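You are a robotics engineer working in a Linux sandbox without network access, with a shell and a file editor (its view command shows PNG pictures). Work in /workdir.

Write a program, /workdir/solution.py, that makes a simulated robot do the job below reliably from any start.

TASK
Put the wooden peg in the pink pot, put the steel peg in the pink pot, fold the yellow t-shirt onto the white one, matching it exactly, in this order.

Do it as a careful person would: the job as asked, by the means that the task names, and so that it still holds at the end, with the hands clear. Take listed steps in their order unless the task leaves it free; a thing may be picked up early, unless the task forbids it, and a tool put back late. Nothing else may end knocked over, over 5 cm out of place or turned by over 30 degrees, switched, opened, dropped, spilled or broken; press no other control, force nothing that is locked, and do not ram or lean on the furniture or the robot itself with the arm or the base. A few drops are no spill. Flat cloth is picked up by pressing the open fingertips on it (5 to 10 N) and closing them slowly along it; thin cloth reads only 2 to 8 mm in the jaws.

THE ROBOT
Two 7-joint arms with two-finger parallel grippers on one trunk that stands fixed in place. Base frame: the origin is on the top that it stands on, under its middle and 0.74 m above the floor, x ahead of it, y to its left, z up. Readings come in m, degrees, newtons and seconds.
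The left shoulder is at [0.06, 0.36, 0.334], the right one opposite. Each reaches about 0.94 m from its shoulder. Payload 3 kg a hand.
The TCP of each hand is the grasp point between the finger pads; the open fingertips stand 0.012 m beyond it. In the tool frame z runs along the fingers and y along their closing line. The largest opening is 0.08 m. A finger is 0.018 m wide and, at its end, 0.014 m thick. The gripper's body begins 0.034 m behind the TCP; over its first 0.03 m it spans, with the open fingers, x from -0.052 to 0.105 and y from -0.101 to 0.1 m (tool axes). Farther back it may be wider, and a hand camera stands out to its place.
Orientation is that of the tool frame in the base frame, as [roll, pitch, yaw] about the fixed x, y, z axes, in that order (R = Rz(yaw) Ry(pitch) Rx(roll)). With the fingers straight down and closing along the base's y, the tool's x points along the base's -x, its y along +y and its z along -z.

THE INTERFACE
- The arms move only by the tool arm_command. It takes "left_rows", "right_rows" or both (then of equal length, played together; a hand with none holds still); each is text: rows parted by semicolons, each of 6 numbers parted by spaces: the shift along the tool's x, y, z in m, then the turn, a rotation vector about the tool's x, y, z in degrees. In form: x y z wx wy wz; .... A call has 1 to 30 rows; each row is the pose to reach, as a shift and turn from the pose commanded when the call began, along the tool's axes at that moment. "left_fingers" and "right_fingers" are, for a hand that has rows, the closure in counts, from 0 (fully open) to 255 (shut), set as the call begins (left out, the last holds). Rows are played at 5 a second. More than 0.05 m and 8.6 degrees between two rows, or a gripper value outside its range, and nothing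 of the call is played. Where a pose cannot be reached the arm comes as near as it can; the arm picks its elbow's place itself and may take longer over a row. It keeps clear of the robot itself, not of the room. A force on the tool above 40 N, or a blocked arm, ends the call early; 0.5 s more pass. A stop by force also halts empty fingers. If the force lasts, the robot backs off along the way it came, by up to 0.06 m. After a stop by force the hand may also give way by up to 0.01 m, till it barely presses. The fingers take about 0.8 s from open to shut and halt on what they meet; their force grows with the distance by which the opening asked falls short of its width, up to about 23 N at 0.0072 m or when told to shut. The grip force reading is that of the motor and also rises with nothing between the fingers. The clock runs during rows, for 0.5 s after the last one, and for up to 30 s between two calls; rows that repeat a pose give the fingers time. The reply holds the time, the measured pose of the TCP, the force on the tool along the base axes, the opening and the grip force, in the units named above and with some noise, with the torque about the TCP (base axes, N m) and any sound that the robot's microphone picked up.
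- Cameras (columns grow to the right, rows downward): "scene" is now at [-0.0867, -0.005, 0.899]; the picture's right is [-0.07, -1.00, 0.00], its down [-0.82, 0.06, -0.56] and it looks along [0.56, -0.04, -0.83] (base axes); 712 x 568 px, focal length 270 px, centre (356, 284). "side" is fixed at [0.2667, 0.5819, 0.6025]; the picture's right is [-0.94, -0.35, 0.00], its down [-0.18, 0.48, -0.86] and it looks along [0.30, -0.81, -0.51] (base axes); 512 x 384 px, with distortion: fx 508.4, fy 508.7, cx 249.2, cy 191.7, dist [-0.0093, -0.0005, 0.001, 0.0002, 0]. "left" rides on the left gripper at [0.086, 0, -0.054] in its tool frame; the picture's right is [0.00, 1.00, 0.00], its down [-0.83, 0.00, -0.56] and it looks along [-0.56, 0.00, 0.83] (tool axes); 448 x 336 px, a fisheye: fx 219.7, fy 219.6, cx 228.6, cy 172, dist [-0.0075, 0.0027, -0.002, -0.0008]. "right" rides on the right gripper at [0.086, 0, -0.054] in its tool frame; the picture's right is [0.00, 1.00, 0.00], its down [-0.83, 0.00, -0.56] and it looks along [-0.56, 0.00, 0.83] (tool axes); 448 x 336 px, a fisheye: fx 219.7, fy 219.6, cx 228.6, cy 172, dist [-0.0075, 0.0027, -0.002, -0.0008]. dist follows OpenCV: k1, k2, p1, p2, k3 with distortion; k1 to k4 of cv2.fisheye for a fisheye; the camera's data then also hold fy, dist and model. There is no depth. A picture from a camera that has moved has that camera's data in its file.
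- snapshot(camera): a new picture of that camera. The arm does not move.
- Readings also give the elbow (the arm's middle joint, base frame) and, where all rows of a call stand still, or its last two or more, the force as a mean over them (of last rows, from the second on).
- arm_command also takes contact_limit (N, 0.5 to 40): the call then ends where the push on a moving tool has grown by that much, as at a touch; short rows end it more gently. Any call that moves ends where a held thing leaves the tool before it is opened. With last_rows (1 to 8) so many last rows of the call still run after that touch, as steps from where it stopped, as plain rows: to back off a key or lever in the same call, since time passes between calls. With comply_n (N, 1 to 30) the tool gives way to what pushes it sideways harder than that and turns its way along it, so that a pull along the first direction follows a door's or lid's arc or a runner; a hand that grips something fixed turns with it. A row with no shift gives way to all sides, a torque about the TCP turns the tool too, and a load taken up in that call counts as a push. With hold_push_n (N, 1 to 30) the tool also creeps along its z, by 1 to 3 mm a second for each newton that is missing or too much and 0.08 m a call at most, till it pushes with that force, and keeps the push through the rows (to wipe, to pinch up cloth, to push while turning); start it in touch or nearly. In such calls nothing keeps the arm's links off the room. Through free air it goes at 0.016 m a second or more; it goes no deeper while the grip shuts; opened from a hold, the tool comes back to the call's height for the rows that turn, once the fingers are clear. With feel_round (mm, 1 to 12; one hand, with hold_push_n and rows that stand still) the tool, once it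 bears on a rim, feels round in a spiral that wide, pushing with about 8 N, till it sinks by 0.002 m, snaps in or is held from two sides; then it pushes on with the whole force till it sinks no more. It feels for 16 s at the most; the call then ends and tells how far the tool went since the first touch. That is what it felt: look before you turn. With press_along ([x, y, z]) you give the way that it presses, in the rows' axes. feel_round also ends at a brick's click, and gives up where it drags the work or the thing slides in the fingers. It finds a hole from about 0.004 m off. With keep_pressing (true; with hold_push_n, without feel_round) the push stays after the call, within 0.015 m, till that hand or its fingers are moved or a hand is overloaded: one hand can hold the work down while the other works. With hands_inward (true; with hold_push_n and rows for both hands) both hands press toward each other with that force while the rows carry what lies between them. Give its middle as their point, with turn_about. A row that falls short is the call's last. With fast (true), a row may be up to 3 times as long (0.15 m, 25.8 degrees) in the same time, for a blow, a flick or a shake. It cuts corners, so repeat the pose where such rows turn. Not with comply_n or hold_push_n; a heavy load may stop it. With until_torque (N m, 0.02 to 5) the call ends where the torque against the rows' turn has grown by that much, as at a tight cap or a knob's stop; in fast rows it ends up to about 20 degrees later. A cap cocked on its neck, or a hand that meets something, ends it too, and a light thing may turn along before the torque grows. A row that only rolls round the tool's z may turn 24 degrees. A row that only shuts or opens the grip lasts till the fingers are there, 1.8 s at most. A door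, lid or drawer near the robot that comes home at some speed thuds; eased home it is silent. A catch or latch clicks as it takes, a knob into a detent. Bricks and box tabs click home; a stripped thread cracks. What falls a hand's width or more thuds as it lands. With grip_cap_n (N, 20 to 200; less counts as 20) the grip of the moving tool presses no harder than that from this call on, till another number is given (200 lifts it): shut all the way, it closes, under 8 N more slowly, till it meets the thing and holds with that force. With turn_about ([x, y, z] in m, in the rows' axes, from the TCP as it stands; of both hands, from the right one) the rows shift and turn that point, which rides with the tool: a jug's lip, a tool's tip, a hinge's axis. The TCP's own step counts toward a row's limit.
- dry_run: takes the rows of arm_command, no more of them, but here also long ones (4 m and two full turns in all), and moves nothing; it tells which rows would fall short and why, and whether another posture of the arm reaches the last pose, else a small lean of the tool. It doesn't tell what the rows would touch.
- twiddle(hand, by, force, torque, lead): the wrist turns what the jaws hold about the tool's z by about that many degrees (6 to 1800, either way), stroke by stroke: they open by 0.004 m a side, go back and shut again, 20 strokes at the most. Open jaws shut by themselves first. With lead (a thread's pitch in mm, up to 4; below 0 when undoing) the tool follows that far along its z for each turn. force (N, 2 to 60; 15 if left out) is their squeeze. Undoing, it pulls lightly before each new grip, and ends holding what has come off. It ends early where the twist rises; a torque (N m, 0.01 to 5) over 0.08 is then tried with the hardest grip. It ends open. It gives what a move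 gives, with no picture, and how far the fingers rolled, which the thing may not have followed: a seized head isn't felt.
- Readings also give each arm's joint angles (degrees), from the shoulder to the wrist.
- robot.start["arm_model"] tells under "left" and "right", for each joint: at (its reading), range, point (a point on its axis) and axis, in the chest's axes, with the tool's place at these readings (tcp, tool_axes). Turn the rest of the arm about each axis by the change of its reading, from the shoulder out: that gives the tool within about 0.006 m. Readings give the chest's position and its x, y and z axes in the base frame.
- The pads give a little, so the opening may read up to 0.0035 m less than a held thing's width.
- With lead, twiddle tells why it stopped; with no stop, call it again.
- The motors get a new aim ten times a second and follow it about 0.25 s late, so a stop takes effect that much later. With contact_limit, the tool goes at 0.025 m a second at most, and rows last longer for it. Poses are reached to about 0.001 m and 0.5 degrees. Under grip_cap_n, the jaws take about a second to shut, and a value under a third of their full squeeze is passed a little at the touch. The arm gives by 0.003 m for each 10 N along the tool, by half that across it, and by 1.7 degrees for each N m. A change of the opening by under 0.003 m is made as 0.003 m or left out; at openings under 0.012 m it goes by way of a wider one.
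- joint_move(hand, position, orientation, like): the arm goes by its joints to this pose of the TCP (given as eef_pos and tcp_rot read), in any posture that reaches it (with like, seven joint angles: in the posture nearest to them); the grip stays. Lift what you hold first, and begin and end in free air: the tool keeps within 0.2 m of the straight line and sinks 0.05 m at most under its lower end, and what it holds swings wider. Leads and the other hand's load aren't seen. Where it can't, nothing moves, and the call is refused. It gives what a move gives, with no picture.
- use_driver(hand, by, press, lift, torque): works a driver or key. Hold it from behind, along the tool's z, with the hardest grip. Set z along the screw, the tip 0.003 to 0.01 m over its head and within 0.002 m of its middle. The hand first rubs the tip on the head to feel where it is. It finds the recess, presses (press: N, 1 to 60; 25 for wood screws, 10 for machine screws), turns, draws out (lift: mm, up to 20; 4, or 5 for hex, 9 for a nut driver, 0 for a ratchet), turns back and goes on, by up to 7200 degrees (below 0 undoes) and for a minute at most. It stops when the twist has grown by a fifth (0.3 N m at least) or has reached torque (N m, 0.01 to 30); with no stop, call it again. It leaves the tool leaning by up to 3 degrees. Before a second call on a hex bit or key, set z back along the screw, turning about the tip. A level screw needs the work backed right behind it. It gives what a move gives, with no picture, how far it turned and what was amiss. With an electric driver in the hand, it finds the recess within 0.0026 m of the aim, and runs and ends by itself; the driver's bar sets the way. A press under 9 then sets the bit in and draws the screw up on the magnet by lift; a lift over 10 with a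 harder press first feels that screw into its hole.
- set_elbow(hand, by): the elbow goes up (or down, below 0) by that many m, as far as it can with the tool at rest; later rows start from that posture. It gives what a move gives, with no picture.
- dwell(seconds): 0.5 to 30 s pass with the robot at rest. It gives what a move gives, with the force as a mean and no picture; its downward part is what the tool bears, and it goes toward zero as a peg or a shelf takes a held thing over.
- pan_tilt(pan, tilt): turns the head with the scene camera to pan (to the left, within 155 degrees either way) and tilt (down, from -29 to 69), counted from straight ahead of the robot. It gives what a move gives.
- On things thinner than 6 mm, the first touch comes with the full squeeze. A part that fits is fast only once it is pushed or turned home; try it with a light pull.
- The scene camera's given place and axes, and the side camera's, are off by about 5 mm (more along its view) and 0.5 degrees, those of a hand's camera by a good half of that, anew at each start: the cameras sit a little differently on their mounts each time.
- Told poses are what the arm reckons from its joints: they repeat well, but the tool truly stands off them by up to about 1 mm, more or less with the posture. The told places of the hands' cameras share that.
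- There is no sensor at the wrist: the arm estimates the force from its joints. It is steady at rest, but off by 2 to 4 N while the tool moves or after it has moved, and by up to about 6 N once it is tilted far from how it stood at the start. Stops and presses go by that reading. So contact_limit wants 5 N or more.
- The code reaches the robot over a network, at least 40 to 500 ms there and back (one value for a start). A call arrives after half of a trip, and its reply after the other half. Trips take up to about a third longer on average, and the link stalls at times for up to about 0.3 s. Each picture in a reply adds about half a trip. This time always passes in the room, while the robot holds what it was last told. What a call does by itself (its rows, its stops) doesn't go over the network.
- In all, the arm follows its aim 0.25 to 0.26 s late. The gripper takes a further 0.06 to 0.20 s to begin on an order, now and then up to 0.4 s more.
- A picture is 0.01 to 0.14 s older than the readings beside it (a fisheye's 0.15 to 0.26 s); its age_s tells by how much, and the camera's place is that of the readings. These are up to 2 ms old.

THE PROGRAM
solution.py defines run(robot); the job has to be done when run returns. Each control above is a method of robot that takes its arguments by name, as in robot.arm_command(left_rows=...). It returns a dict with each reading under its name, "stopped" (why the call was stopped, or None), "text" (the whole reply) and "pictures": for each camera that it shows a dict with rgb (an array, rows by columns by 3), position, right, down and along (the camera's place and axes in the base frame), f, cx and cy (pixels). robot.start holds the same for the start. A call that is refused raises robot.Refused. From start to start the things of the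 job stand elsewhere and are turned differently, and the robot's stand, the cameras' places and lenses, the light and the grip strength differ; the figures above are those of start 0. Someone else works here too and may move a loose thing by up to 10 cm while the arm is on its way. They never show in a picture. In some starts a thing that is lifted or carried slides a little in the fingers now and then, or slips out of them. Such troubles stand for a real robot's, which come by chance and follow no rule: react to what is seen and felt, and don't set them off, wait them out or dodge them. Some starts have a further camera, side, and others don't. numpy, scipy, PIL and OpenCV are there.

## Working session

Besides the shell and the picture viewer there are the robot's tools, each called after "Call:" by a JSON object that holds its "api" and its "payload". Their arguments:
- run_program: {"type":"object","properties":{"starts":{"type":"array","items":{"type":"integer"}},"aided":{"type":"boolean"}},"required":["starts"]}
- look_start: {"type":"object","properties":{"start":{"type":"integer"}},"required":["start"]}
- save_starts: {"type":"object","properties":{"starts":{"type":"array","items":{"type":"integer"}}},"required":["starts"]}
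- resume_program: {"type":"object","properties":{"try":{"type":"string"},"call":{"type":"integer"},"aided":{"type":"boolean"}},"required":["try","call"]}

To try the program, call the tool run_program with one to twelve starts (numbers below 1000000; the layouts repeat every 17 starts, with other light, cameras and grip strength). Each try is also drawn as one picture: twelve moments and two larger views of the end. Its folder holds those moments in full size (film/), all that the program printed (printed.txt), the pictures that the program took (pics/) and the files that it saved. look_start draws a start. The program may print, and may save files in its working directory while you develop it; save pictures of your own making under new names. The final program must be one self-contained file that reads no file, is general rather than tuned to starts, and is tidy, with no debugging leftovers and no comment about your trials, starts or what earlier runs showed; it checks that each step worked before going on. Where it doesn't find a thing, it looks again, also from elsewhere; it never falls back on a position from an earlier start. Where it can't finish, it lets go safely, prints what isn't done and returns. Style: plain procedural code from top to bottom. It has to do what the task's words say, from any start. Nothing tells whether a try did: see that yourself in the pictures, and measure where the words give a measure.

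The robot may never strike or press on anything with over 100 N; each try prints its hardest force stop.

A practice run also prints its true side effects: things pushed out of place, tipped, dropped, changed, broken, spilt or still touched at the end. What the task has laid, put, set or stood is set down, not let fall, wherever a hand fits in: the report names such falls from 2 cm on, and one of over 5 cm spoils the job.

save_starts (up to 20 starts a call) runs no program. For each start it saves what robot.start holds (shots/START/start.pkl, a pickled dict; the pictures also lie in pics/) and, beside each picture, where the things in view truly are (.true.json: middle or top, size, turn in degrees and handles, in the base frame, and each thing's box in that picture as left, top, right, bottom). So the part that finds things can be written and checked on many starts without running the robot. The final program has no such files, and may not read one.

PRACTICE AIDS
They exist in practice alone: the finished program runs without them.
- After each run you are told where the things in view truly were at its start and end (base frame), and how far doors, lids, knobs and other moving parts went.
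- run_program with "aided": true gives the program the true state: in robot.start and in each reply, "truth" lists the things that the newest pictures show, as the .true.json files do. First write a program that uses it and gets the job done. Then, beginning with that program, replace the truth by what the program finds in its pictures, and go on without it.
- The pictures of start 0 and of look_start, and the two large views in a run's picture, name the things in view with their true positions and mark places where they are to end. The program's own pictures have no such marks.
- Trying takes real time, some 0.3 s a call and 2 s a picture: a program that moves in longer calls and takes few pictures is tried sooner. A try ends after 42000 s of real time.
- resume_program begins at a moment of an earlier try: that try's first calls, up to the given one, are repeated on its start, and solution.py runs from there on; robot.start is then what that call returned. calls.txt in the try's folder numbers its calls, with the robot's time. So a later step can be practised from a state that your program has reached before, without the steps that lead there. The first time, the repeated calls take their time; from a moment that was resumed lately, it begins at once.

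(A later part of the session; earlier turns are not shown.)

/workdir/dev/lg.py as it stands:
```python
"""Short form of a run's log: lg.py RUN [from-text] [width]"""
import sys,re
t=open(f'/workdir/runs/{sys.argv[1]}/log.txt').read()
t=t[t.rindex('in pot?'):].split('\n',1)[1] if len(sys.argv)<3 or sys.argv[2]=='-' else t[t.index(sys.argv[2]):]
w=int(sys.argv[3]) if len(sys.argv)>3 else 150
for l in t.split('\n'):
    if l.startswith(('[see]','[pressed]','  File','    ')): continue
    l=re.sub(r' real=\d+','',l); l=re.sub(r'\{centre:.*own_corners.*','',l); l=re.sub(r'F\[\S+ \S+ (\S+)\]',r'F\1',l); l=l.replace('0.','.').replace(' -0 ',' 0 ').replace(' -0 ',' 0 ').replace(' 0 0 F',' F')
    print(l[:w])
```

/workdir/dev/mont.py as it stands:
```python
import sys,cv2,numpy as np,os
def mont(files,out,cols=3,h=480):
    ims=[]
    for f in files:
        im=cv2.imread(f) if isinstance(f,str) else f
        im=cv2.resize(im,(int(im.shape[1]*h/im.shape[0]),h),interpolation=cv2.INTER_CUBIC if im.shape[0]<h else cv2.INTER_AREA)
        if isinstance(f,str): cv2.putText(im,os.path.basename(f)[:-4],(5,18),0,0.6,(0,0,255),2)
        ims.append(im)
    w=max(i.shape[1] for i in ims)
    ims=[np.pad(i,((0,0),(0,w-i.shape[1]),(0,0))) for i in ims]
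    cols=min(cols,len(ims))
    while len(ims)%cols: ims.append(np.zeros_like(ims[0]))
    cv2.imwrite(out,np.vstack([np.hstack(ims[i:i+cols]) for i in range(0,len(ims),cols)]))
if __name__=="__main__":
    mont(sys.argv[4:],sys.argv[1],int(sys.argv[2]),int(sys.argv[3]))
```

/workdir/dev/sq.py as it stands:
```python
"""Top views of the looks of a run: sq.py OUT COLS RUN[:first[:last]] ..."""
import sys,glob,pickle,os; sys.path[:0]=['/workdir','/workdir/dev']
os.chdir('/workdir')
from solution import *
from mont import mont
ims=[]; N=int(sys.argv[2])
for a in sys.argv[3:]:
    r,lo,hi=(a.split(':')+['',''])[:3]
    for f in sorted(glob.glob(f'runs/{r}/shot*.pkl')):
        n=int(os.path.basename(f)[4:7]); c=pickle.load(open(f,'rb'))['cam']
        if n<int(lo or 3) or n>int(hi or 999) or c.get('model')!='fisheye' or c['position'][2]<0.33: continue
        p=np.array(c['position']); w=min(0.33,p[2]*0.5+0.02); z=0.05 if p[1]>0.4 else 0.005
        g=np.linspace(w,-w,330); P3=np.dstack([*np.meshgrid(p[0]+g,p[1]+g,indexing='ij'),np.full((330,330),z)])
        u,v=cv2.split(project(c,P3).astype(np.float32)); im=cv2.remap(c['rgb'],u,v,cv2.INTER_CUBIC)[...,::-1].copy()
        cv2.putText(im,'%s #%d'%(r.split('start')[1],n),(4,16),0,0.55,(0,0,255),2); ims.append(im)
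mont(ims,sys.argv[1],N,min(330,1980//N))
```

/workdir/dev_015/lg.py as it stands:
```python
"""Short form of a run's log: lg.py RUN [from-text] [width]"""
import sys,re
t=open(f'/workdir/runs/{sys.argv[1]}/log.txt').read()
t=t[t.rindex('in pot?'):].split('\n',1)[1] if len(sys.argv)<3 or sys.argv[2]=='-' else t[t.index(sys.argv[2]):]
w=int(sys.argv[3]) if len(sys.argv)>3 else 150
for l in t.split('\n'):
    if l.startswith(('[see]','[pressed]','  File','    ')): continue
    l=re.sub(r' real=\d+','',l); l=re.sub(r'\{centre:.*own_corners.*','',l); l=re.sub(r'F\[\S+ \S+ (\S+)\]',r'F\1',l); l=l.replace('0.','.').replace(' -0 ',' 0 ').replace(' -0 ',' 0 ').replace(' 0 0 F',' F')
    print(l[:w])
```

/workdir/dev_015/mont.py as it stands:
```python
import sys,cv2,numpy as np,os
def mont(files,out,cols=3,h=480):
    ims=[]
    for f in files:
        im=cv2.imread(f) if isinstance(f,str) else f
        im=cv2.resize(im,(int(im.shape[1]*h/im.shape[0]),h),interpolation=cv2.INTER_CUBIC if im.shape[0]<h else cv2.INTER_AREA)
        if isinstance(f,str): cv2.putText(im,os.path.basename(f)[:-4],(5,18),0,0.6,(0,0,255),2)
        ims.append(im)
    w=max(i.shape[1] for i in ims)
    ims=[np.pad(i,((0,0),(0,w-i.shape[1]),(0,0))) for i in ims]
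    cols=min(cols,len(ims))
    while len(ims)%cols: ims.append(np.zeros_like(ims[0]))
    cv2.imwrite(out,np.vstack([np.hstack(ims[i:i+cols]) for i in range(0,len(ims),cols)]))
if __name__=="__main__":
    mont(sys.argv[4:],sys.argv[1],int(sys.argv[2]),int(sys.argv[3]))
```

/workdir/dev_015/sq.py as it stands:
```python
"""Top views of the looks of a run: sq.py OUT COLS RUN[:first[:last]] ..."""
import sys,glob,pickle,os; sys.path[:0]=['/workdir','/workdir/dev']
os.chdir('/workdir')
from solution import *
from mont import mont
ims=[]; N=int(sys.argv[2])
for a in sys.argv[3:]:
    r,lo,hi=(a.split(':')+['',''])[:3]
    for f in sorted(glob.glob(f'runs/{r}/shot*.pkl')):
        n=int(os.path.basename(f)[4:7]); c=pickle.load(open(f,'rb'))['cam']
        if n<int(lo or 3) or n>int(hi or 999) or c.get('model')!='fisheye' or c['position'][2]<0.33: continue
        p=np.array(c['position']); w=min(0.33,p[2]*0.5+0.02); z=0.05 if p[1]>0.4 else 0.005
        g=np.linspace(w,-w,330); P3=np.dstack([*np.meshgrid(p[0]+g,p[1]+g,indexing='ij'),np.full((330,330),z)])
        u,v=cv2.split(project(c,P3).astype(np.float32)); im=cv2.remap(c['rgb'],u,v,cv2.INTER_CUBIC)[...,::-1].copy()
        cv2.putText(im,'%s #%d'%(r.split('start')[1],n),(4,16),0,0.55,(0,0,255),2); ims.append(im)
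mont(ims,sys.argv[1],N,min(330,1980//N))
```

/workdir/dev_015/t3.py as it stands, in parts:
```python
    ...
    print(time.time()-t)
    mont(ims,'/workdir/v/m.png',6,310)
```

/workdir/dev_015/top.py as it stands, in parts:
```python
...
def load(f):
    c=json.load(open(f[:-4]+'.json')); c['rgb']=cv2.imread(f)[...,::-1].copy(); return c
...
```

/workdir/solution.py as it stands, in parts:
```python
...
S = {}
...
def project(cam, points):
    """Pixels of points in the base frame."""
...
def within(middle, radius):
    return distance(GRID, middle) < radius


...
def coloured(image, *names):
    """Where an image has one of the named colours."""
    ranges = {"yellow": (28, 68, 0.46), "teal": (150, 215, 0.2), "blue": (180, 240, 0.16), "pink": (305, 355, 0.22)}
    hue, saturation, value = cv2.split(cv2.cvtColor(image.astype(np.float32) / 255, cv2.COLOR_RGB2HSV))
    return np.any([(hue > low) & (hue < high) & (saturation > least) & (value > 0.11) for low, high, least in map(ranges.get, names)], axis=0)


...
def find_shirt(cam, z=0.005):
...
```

```bash
cd /workdir; cat runs/016_start1/log.txt | cut -c1-200; for k in 2 3 4 5 6; do echo == $k; cat runs/016_start$k/log.txt | cut -c1-420; done
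```

```text
#1    q [28 -0.600 18 95 -15 100 -45] [3 -20 1.700 145 0.800 55 4]
    q [25 -4 -8 161 -1.700 24 -122] [34 4 37 150 -6 27 41]
    q [32 2.400 19 101 -14 93 -37] [6 -20 -0.400 145 -0.300 55 -30]
    q [18 39 19 95 -16 49 -96] [20 -12 18 169 9 23 -6]
    q [32 2.400 20 101 -14 93 -37] [6 -20 -0.800 145 -0.400 55 -30]
    q [37 0.500 28 154 -0.500 26 11] [36 -9 8 166 3 24 -84]
    q [-71 12 89 150 -23 32 -18] [36 32 8 101 -6 48 -78]
    q [-60 -6 108 102 -8 92 -42] [12 -20 -7 145 -3.000 55 -118]
    q [-84 42 90 155 -65 48 -79] [33 4 37 150 -6 27 41]
    q [-63 -7 111 101 -8 92 -42] [5 -20 0.200 145 -0.100 55 -30]
    q [-115 -44 144 94 31 52 -123] [19 -12 18 169 9 23 -6]
    q [-53 -11 99 102 -4 91 -45] [5 -20 -0.300 145 0.000 55 -30]
    q [-44 -1.500 110 154 4 25 7] [35 -10 9 166 3 24 -84]
    q [-71 6 90 150 -12 30 -26] [36 32 9 101 -6 48 -78]
    q [-65 -5 114 101 -9 92 -41] [9 -20 -4 145 -1.700 55 -119]
    q [-84 36 91 156 -60 43 -81] [29 4 41 150 -7 27 41]
    q [-66 -6 114 101 -9 92 -42] [1.700 -20 3 145 1.400 55 -31]
    q [-114 -44 143 94 32 53 -123] [16 -12 22 168 11 23 -7]
    q [-56 -10 102 101 -5 92 -44] [2.300 -20 2.600 145 1.000 55 -31]
    q [-43 -1.600 109 154 3 25 8] [32 -9 12 166 5 24 -85]
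    q [-71 7 90 150 -14 30 -24] [34 32 10 101 -8 47 -77]
== 2
jump left [0.184 0.053 0.140 -55 -4 0.849] dt 1.9 like [68 -3 0 150 0 33 13] got [58 -13 12 166 5 30 10] []
jump right [0.356 -0.193 0.140 125 0.133 1.370] dt 3.3 like [29 -3 0 150 0 33 -96] got [36 -12 -7 166 -4 27 -93] []
    q [55 -4 12 158 1.800 27 10] [41 -12 -1.200 166 -0.600 27 -85]
  narrow [0.270 -0.070] 35 0 every row is in reach
jump left [0.180 0.122 0.140 -62 -22 0.494] dt 1.9 like [63 -3 0 150 0 33 1.288] got [62 -14 2.000 165 0.400 51 1.000] 
jump right [0.320 -0.142 0.140 118 -0.318 1.512] dt 1.2 like [40 -3 0 150 0 33 -78] got [48 -12 -9 166 -4 27 -75] 
    q [61 -13 2.400 166 0.600 32 0.900] [52 -9 -2.900 164 -1.500 26 -67]
  narrow [0.250 -0.010] 28 0 every row is in reach
jump left [0.475 0.280 0.140 -60 0.000 0.000] dt 2.5 like [11 8 0 133 0 39 -49] got [14 0.400 -3 152 -0.400 28 -49] 
jump right [0.625 0.020 0.140 120 0.000 -0.000] dt 2.8 like [34 47 0 76 0 57 -86] got [18 38 19 96 -16 50 -77] 
    q [17 6 -0.500 144 -0.500 30 -43] [22 39 20 94 -16 50 -71]
  narrow [0.550 0.150] 30 0 every row is in reach
    q [8 -20 -3.000 145 -1.500 55 -54] [33 36 0.700 96 -0.600 48 -86]
1.300 [right hand out of reach, approached as far as the arm can: row 1]
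    q [8 -20 -3.000 145 -1.500 55 -54] [-16 64 68 92 -63 70 -54]
2.300 []
== 3
jump left [0.162 0.034 0.140 -44 -0.857 0.467] dt 2.8 like [73 -3 0 150 0 33 29] got [71 -11 2.400 166 0.800 26 28] []
jump right [0.378 -0.174 0.140 136 0.000 -0.000] dt 3.8 like [30 0.232 0 145 0 35 -106] got [39 -8 -10 162 -3 26 -104] []
    q [68 -3 0.300 157 0.300 27 24] [43 -9 -4 164 -1.900 25 -95]
  narrow [0.270 -0.070] 46 0 every row is in reach
jump left [0.162 0.034 0.140 -44 -0.857 0.467] dt 3.0 like [48 -3 25 150 0 33 29] got [46 -13 30 166 14 27 18] 
jump right [0.378 -0.174 0.140 136 0.000 -0.000] dt 1.7 like [5 0.232 25 145 0 35 -106] got [21 -8 10 162 2.900 26 -108] 
    q [40 -4 29 157 4 27 21] [26 -10 15 164 5 25 -100]
  narrow [0.270 -0.070] 46 25 every row is in reach
jump left [0.162 0.034 0.140 -44 -0.857 0.467] dt 3.4 like [98 -3 -25 150 0 33 29] got [94 -12 -25 166 -11 27 36] 
jump right [0.378 -0.174 0.140 136 0.000 -0.000] dt 1.8 like [55 0.232 -25 145 0 35 -106] got [41 -8 -11 162 -4 26 -103] 
    q [95 -4 -27 157 -4 26 27] [45 -9 -5 164 -2.100 25 -95]
  narrow [0.270 -0.070] 46 -25 every row is in reach
    q [63 -34 -54 143 -31 62 -15] [40 -8 -11 162 -3 26 -103]
1.200 [right hand out of reach, approached as far as the arm can: row 1]
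    q [63 -34 -54 143 -31 62 -15] [106 -46 -86 156 -66 52 -61]
3.000 []
== 4
jump left [0.400 0.370 0.140 -90 0.039 -1.324] dt 3.4 like [-1.685 -3 0 150 0 33 -92] got [11 -12 -14 166 -7 27 -87] []
jump right [0.400 0.070 0.140 90 0.000 -0.000] dt 2.8 like [52 27 0 105 0 47 -38] got [72 18 -20 128 10 36 -45] []
    q [16 -12 -8 166 -4 25 -79] [72 24 -17 117 11 40 -42]
  narrow [0.400 0.220] 0 0 every row is in reach
jump left [0.650 0.410 0.140 -90 0.000 0.000] dt 2.0 like [-5 34 0 96 0 50 -95] got [-26 24 22 118 -14 40 -85] 
jump right [0.650 0.110 0.140 90 0.000 -0.000] dt 2.4 like [39 58 0 60 0 62 -51] got [31 50 11 71 -10 60 -47] 
    q [-21 24 23 118 -15 40 -79] [35 54 10 68 -11 50 -42]
  narrow [0.650 0.260] 0 0 every row is in reach
jump left [0.650 0.510 0.140 -90 0.000 0.000] dt 2.1 like [-14 36 0 92 0 52 -104] got [-35 27 21 114 -14 42 -95] 
jump right [0.650 0.210 0.140 90 12 -12] dt 1.2 like [44 59 0 59 0 62 -46] got [33 57 16 66 -19 43 -36] 
    q [-31 25 22 117 -14 40 -89] [38 62 14 60 -21 30 -29]
  narrow [0.650 0.360] 0 0 every row is in reach
    q [-25 -23 29 144 13 56 -95] [33 57 17 66 -19 43 -36]
0.800 [right hand out of reach, approached as far as the arm can: row 1]
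    q [-25 -23 29 144 13 56 -95] [8 86 81 62 -89 69 -19]
2.200 []
== 5
jump left [0.206 0.194 0.140 -34 -26 7] dt 2.2 like [49 -8 0 157 0 31 15] got [46 -19 4 170 1.200 56 12] []
jump right [0.454 0.026 0.140 146 0.000 -0.000] dt 3.2 like [44 28 0 105 0 48 -102] got [36 18 8 127 -4 36 -98] []
   resync left [-0.034 0.023 0.0010 0.200 -6 2.031] None [left hand out of reach, approached as far as the arm can: row 1 (row 1: the arm would meet the other arm; short by 0.011 m and 2.0 degrees)]
   resync right [0.025 -0.017 0.000 -0.200 -0.200 -0.100] None [left hand out of reach, approached as far as the arm can: row 1 (row 1: the arm would meet the other arm; short by 0.011 m and 2.0 degrees)]
    q [45 -17 3 168 0.900 53 12] [7 22 40 127 -24 38 -82]
  narrow [0.330 0.110] 56 0 right hand would fall short: row 7 (row 7: the arm would meet the other arm; short by 0.004 m and 0.0 degrees; no clear posture reaches the last pose from here; it does with the tool turned by [-3.0, 15.0, 0.0] degrees about the base axes)
jump left [0.206 0.194 0.140 -34 -26 7] dt 1.7 like [24 -8 25 157 0 31 15] got [45 -19 5 170 1.700 56 12] 
jump right [0.454 0.026 0.140 146 0.000 -0.000] dt 1.1 like [19 28 25 105 0 48 -102] got [10 21 34 126 -19 37 -88] 
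   resync left [-0.009 0.006 -0.000 0.100 -1.761 0.831] None [left hand out of reach, approached as far as the arm can: row 2 (row 2: the arm would meet the other arm; short by 0.011 m and 2.0 degrees)]
    q [43 -15 4 166 0.900 49 11] [8 22 42 128 -24 38 -78]
  narrow [0.330 0.110] 56 25 right hand would fall short: row 7, 8, 9, 10, 11, 12 (row 7: the arm would meet the other arm; short by 0.004 m and 0.0 degrees; no clear posture reaches the last pose from here; it does with the tool turned by [-3.0, 15.0, 0.0] degrees about the base axes)
jump left [0.206 0.194 0.140 -34 -26 7] dt 1.8 like [74 -8 -25 157 0 31 15] got [52 -19 -3.000 170 -1.400 56 14] 
jump right [0.454 0.026 0.140 146 0.000 -0.000] dt 2.2 like [69 28 -25 105 0 48 -102] got [48 17 -3 127 1.700 36 -103] 
   resync left [-0.045 0.030 0.000 -0.200 -7 2.731] None [left hand out of reach, approached as far as the arm can: row 1 (row 1: the arm would meet the other arm; short by 0.024 m and 3.0 degrees)]
   resync right [0.025 -0.017 0.000 -0.200 -0.000 0.100] None [left hand out of reach, approached as far as the arm can: row 1 (row 1: the arm would meet the other arm; short by 0.024 m and 3.0 degrees)]
    q [51 -18 -3 169 -1.500 55 14] [5 23 42 127 -25 39 -81]
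  narrow [0.330 0.110] 56 -25 right hand would fall short: row 7, 8, 9, 10, 11, 12 (row 7: the arm would meet the other arm; short by 0.005 m and 0.0 degrees; no clear posture reaches the last pose from here; it does with the tool turned by [12.0, -8.0, 0.0] degrees about the base axes)
    q [33 -23 -27 145 -12 56 -19] [11 21 33 126 -18 38 -89]
1.200 [right hand out of reach, approached as far as the arm can: row 1]
    q [33 -23 -27 145 -12 56 -19] [-25 52 74 122 -62 59 -63]
1.900 []
== 6
jump left [0.400 0.450 0.140 -90 0.000 0.000] dt 3.6 like [-15 -2.243 0 149 0 34 -105] got [-8 -10 -8 165 -3.000 25 -103] []
jump right [0.400 0.150 0.140 90 0.000 -0.000] dt 3.2 like [56 37 0 91 0 52 -34] got [76 27 -20 113 14 42 -43] []
    q [-6 -12 1.400 166 0.200 26 -95] [75 35 -18 100 14 48 -39]
  narrow [0.400 0.300] 0 0 every row is in reach
jump left [0.400 0.450 0.140 -90 0.000 0.000] dt 2.1 like [-40 -2.243 25 149 0 34 -105] got [-42 -11 31 165 13 26 -114] 
jump right [0.400 0.150 0.140 90 0.000 -0.000] dt 2.3 like [31 37 25 91 0 52 -34] got [28 29 30 113 -21 43 -20] 
    q [-36 -14 35 166 17 27 -106] [34 37 28 100 -22 49 -17]
  narrow [0.400 0.300] 0 25 every row is in reach
jump left [0.400 0.450 0.140 -90 0.000 0.000] dt 2.9 like [10 -2.243 -25 149 0 34 -105] got [16 -12 -34 165 -15 26 -95] 
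jump right [0.400 0.150 0.140 90 0.000 -0.000] dt 2.3 like [81 37 -25 91 0 52 -34] got [76 27 -20 113 14 42 -43] 
    q [19 -13 -28 166 -13 27 -86] [75 35 -18 100 14 47 -39]
  narrow [0.400 0.300] 0 -25 every row is in reach
    q [24 -21 -18 145 -8 55 -79] [76 27 -20 113 14 42 -43]
1.000 [right hand out of reach, approached as far as the arm can: row 1]
    q [24 -21 -18 145 -8 55 -79] [-4 56 70 109 -61 63 1.800]
2.800 []
```

```bash
cd /workdir; cat dev/seq.py; cat dev/top.py | head -30; python3 dev/sq.py v/m2.png 6 015_start133:12:24 015_start139:12:17; ls runs/009_start2/pics runs/015_start137/film
```

```text
import sys,glob; sys.path.insert(0,'/workdir/dev')
from top import *
from mont import mont
ims=[]
N=int(sys.argv[2]); skip=int(sys.argv[3])
for s in sys.argv[4:]:
    fs=[f for f in sorted(glob.glob(f'runs/{s}/pics/*_left.png'))[1:] if load(f)['position'][2]>0.3 and load(f)['along'][2]<-0.93]
    fs=fs[:len(fs)-skip]
    row=[]
    for f in fs[-N:]:
        c=load(f); p=c['position']; w=min(0.32,p[2]*0.6)
        im=top(c,x0=p[0]-w,x1=p[0]+w,y0=p[1]-w,y1=p[1]+w,res=w/178,z=0.05 if p[1]>0.4 else 0.005); cv2.putText(im,s+' '+f.split('/')[-1][:3],(25,18),0,0.5,(0,0,255),1); row.append(cv2.resize(im,(355,355)))
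    while len(row)<N: row.append(np.zeros_like(row[0]))
    ims+=row
mont(ims,sys.argv[1],N,min(355,1980//N))
import sys,json,cv2,numpy as np
sys.path.insert(0,'/workdir/dev')
from base import project
def load(f):
    c=json.load(open(f[:-4]+'.json')); c['rgb']=cv2.imread(f)[...,::-1].copy(); return c
def top(c,x0=0.05,x1=0.78,y0=-0.3,y1=0.72,res=0.0015,z=0.003,grid=True):
    xs=np.arange(x1,x0,-res); ys=np.arange(y1,y0,-res)
    P=np.stack(np.broadcast_arrays(xs[:,None],ys[None,:],z),-1)
    uv=project(c,P).astype(np.float32)
    im=cv2.remap(c['rgb'][...,::-1].copy(),uv[...,0],uv[...,1],cv2.INTER_CUBIC)
    if grid:
        for x in np.arange(np.ceil(x0*10)/10,x1,0.1):
            cv2.putText(im,'%.1f'%x,(0,int((x1-x)/res)+4),0,0.4,(0,0,200),1)
            for y in np.arange(np.ceil(y0*10)/10,y1,0.1):
                cv2.drawMarker(im,(int((y1-y)/res),int((x1-x)/res)),(0,0,200),0,5)
        for y in np.arange(np.ceil(y0*10)/10,y1,0.1):
            cv2.putText(im,'%.1f'%y,(int((y1-y)/res)-10,im.shape[0]-3),0,0.4,(0,0,200),1)
    return im
if __name__=="__main__":
    from mont import mont
    ims=[]
    for f in sys.argv[3:]:
        if f.startswith('r:'): ims.append(f[2:]); continue
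        im=top(load(f)); cv2.putText(im,f.replace('runs/','').replace('pics/','')[:-4],(25,18),0,0.6,(0,0,255),2); ims.append(im)
    mont(ims,sys.argv[1],int(sys.argv[2]),487)
runs/009_start2/pics:
000_left.json
000_left.png
000_right.json
000_right.png
000_scene.json
000_scene.png
000_side.json
000_side.png
002_left.json
002_left.png
005_left.json
005_left.png
015_left.json
015_left.png
022_scene.json
022_scene.png
029_left.json
029_left.png
037_scene.json
037_scene.png
042_left.json
042_left.png
052_left.json
052_left.png
061_left.json
061_left.png
072_left.json
072_left.png
076_left.json
076_left.png
077_right.json
077_right.png
088_left.json
088_left.png
089_side.json
089_side.png
094_left.json
094_left.png
096_left.json
096_left.png
100_left.json
100_left.png
101_right.json
101_right.png
104_scene.json
104_scene.png
105_side.json
105_side.png
107_side.json
107_side.png
112_left.json
112_left.png
113_side.json
113_side.png
117_left.json
117_left.png
118_side.json
118_side.png
122_left.json
122_left.png

runs/015_start137/film:
00_0s.png
01_19s.png
02_48s.png
03_70s.png
04_93s.png
05_108s.png
06_141s.png
07_171s.png
08_202s.png
09_241s.png
10_308s.png
11_357s.png
```

View /workdir/v/m2.png

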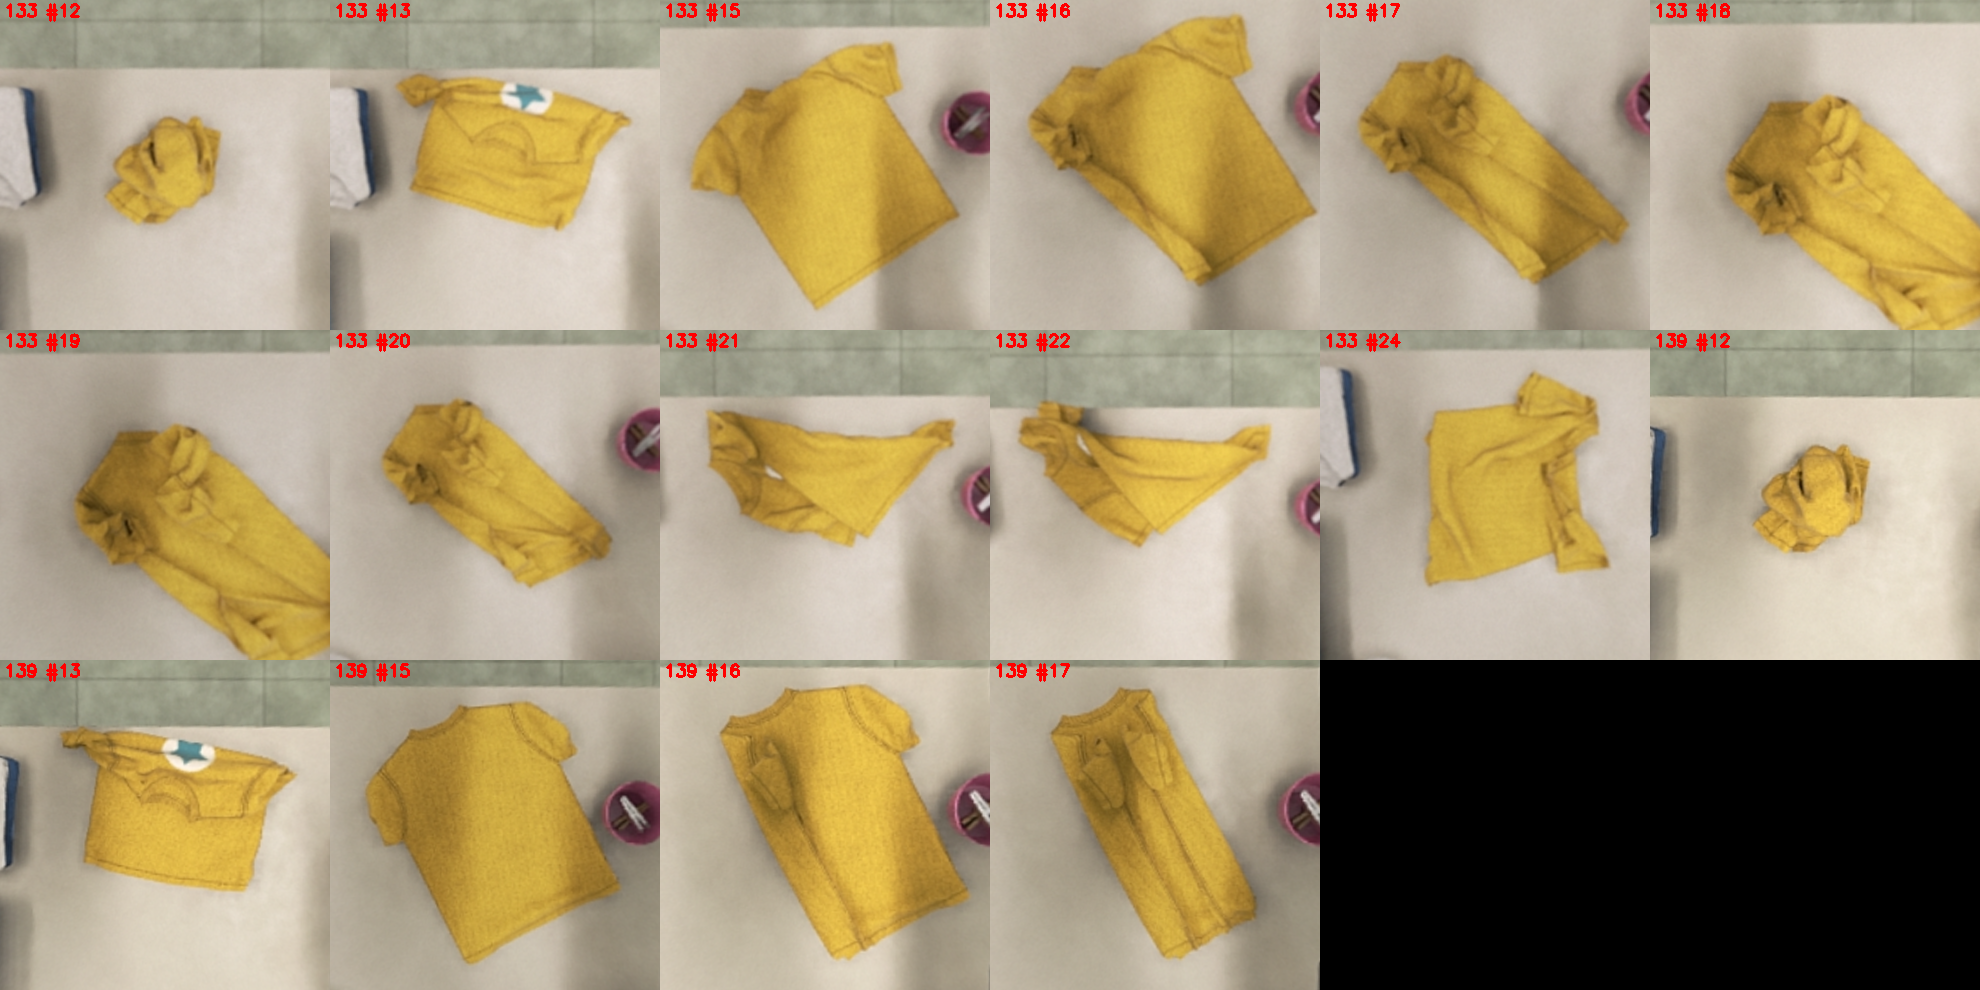

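```bash
cd /workdir; cat > dev/coll.py <<'E'
"""All top looks at the shirt from all runs -> /tmp/looks.pkl (name, cam)."""
import sys,glob,pickle,os,json; sys.path[:0]=['/workdir','/workdir/dev']
os.chdir('/workdir')
import solution as M, numpy as np, cv2
M.S['near']=M.within(np.array([0.3,0]),0.65)
out=[]
for d in sorted(glob.glob('runs/*')):
    n=int(d.split('/')[1][:3])
    if n<4 or n in (10,11,12,13,14,16): continue
    cams=[]
    if n<10:
        for f in sorted(glob.glob(d+'/pics/*_left.png'))[1:]:
            c=json.load(open(f[:-4]+'.json')); c['rgb']=cv2.imread(f)[...,::-1].copy(); cams.append((os.path.basename(f)[:3],c))
    else:
        for f in sorted(glob.glob(d+'/shot*_left.pkl'))[1:]:
            cams.append((os.path.basename(f)[4:7],pickle.load(open(f,'rb'))['cam']))
    for k,c in cams:
        if c['position'][2]<0.38 or c['along'][2]>-0.9: continue
        s=M.find_shirt(c)
        if s: out.append((d[5:].replace('start','')+'#'+k,c,s['area']))
pickle.dump(out,open('/workdir/dev/looks.pkl','wb')); print(len(out))
E
python3 dev/coll.py; cat > dev/t12.py <<'E'
import sys,pickle; sys.path[:0]=['/workdir','/workdir/dev']
from solution import *
from mont import mont
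L=pickle.load(open('/workdir/dev/looks.pkl','rb'))
lo,hi=float(sys.argv[1]),float(sys.argv[2])
ims=[]
for name,c,a in L:
    if lo<a<hi:
        p=np.array(c['position']); w=0.31
        g=np.linspace(w,-w,240); P3=np.dstack([*np.meshgrid(p[0]+g,p[1]+g,indexing='ij'),np.full((240,240),0.005)])
        u,v=cv2.split(project(c,P3).astype(np.float32)); im=cv2.remap(c['rgb'],u,v,cv2.INTER_CUBIC)[...,::-1].copy()
        cv2.putText(im,'%s %.3f'%(name,a),(2,12),0,0.45,(0,0,255),1); ims.append(im)
print(len(ims)); mont(ims,'/workdir/v/m.png',8,240)
E
python3 dev/t12.py 0.12 0.2
```

```text
215
32
```

View /workdir/v/m.png

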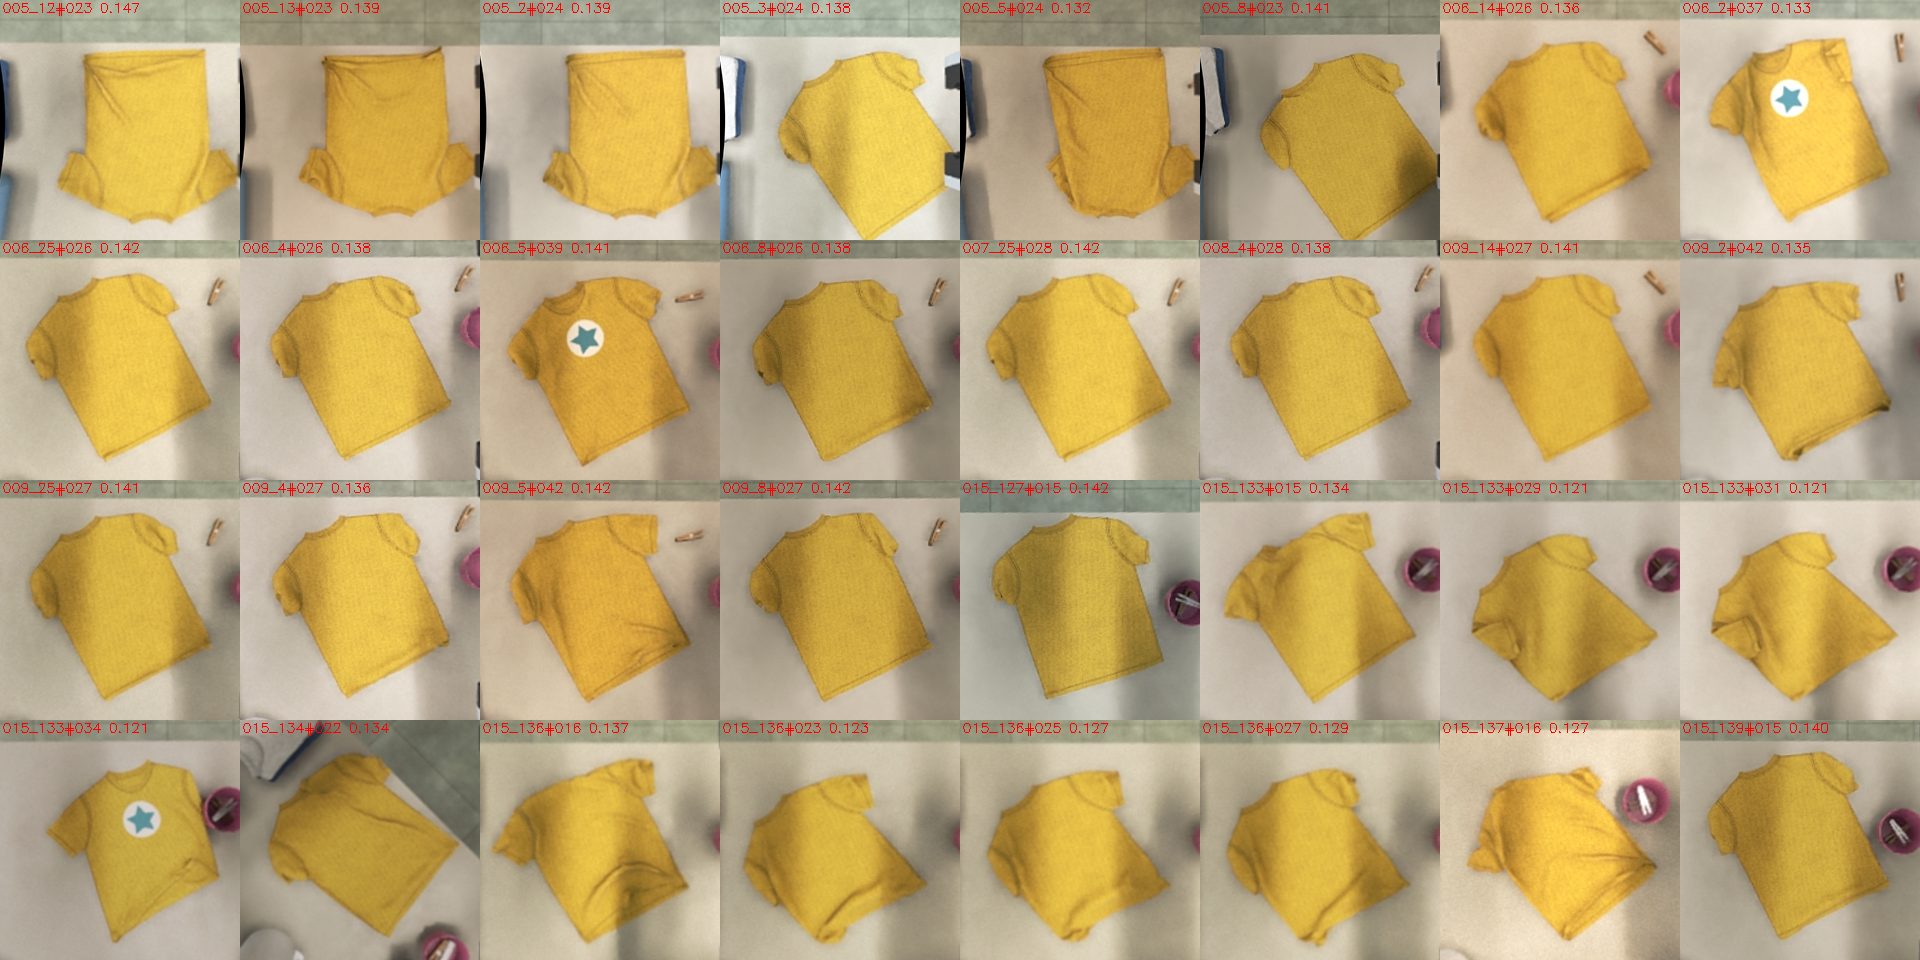

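```bash
cd /workdir; cat > dev/hang.py <<'E'
"""Crops of the scene pictures of the hanging shirt: hang.py OUT COLS RUN ..."""
import sys,glob,pickle,os,json; sys.path[:0]=['/workdir','/workdir/dev']
os.chdir('/workdir')
from solution import *
from mont import mont
ims=[]
for r in sys.argv[3:]:
    for f in sorted(glob.glob(f'runs/{r}/pics/*_scene.png'))[1:]:
        im=cv2.imread(f); m=coloured(im[...,::-1],'yellow'); 
        n,lab,st,cen=cv2.connectedComponentsWithStats(m.astype(np.uint8)); i=1+st[1:,4].argmax(); x,y=cen[i]
        c=cv2.getRectSubPix(im,(220,220),(float(x),float(y))); c=cv2.resize(c,(330,330),interpolation=cv2.INTER_CUBIC)
        cv2.putText(c,r.replace('start','')+' '+os.path.basename(f)[:3],(4,16),0,0.55,(0,0,255),2); ims.append(c)
N=int(sys.argv[2]); mont(ims,sys.argv[1],N,min(330,1980//N))
E
python3 dev/hang.py v/m.png 6 015_start133 015_start127 015_start139 015_start136 015_start137 009_start2 009_start5; python3 dev/lg.py 015_start133 - 140 | head -12
```

```text
#12see: area .0282 print .0000 
   hem score .686 length .121 [.534 .199] -131 None
   place [.640 .150] -10 cost .0029
[shut] t=74.0 | l .470 .251 .015 -59 F7.4 w.0051 | r .572 .085 .017 121 0 -1 F9.1 w.0049
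[carried] t=8.1 | l .675 .351 .035 -100 F-1.0 w.0049 | r .604 -.050 .035 80 F-.1 w.0046
#13see: area .0752 print .0000 
   hem score .969 length .243 [.442 .207] -30 spread
   place [.280 -.080] 33 cost .0069
[shut] t=93.2 | l .486 .311 .015 -105 F7.6 w.0024 | r .419 .059 .015 75 F8.8 w.0016
[carried] t=97.3 | l .556 .266 .480 -57 0 10 F.4 w.0022 | r .708 .032 .480 123 -1 -29 F-.2 w.0016
#14   print pixels 65
[carried] t=101.7 | l .204 .038 .025 -57 F-.1 w.0022 | r .357 -.197 .025 123 0 2 F-1.1 w.0016
```

View /workdir/v/m.png

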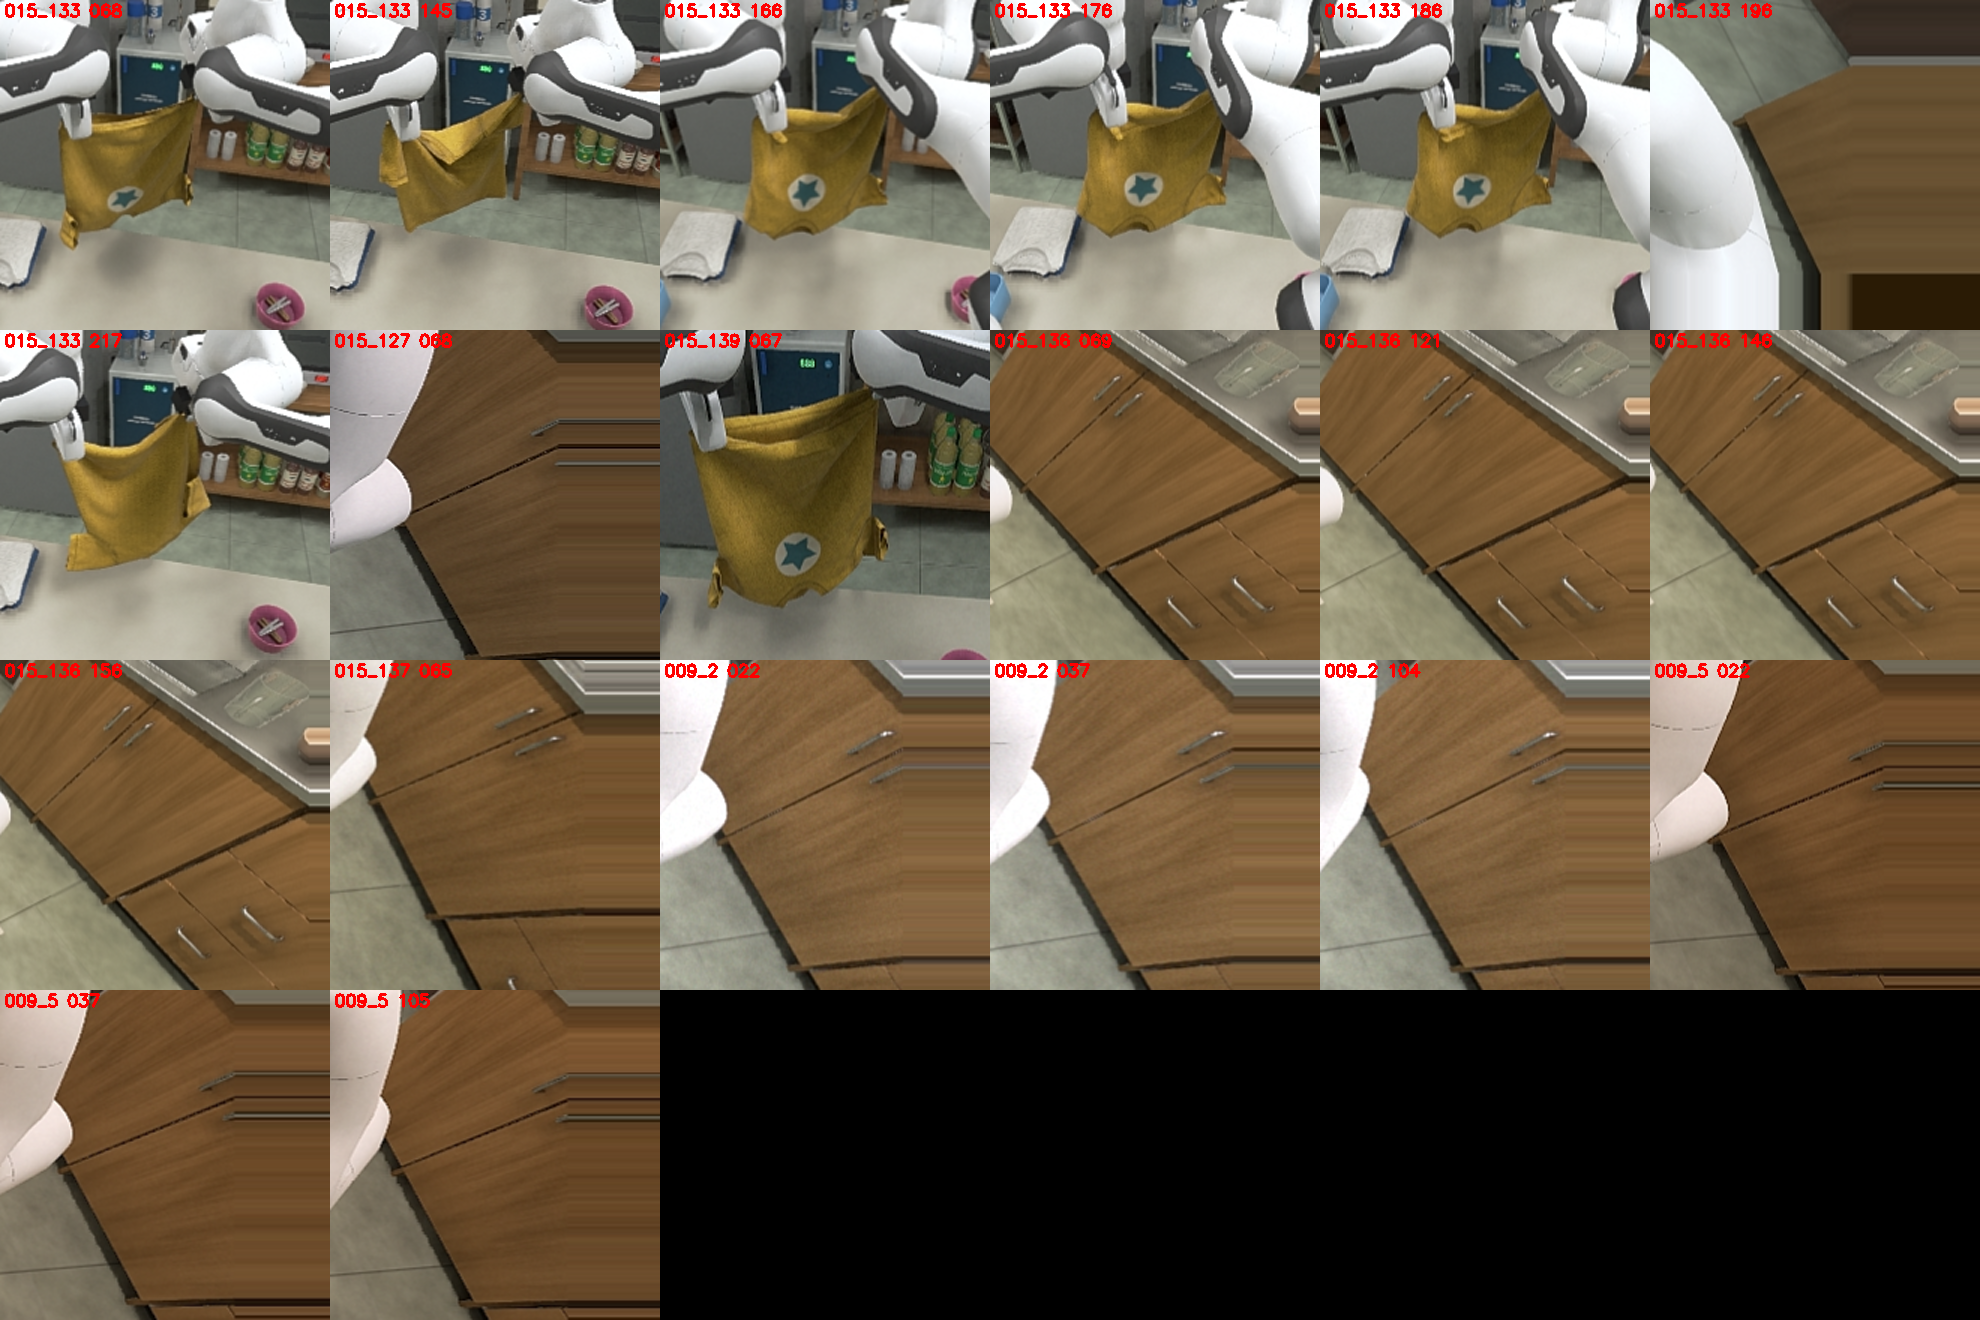

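```bash
cd /workdir; python3 - <<'E'
s=open('dev/hang.py').read()
a=s.index("        im=cv2.imread"); b=s.index("        c=cv2.getRect")
s=s[:a]+"        im=cv2.imread(f); x,y=project(json.load(open(f[:-4]+'.json')),[0.62,0.16,0.27])\n"+s[b:]
s=s.replace("(220,220)","(200,200)")
open('dev/hang.py','w').write(s)
E
python3 dev/hang.py v/m.png 6 015_start127 015_start136 015_start137 009_start2 009_start5 009_start4 009_start8 009_start14 009_start25
```

```text
(no output)
```

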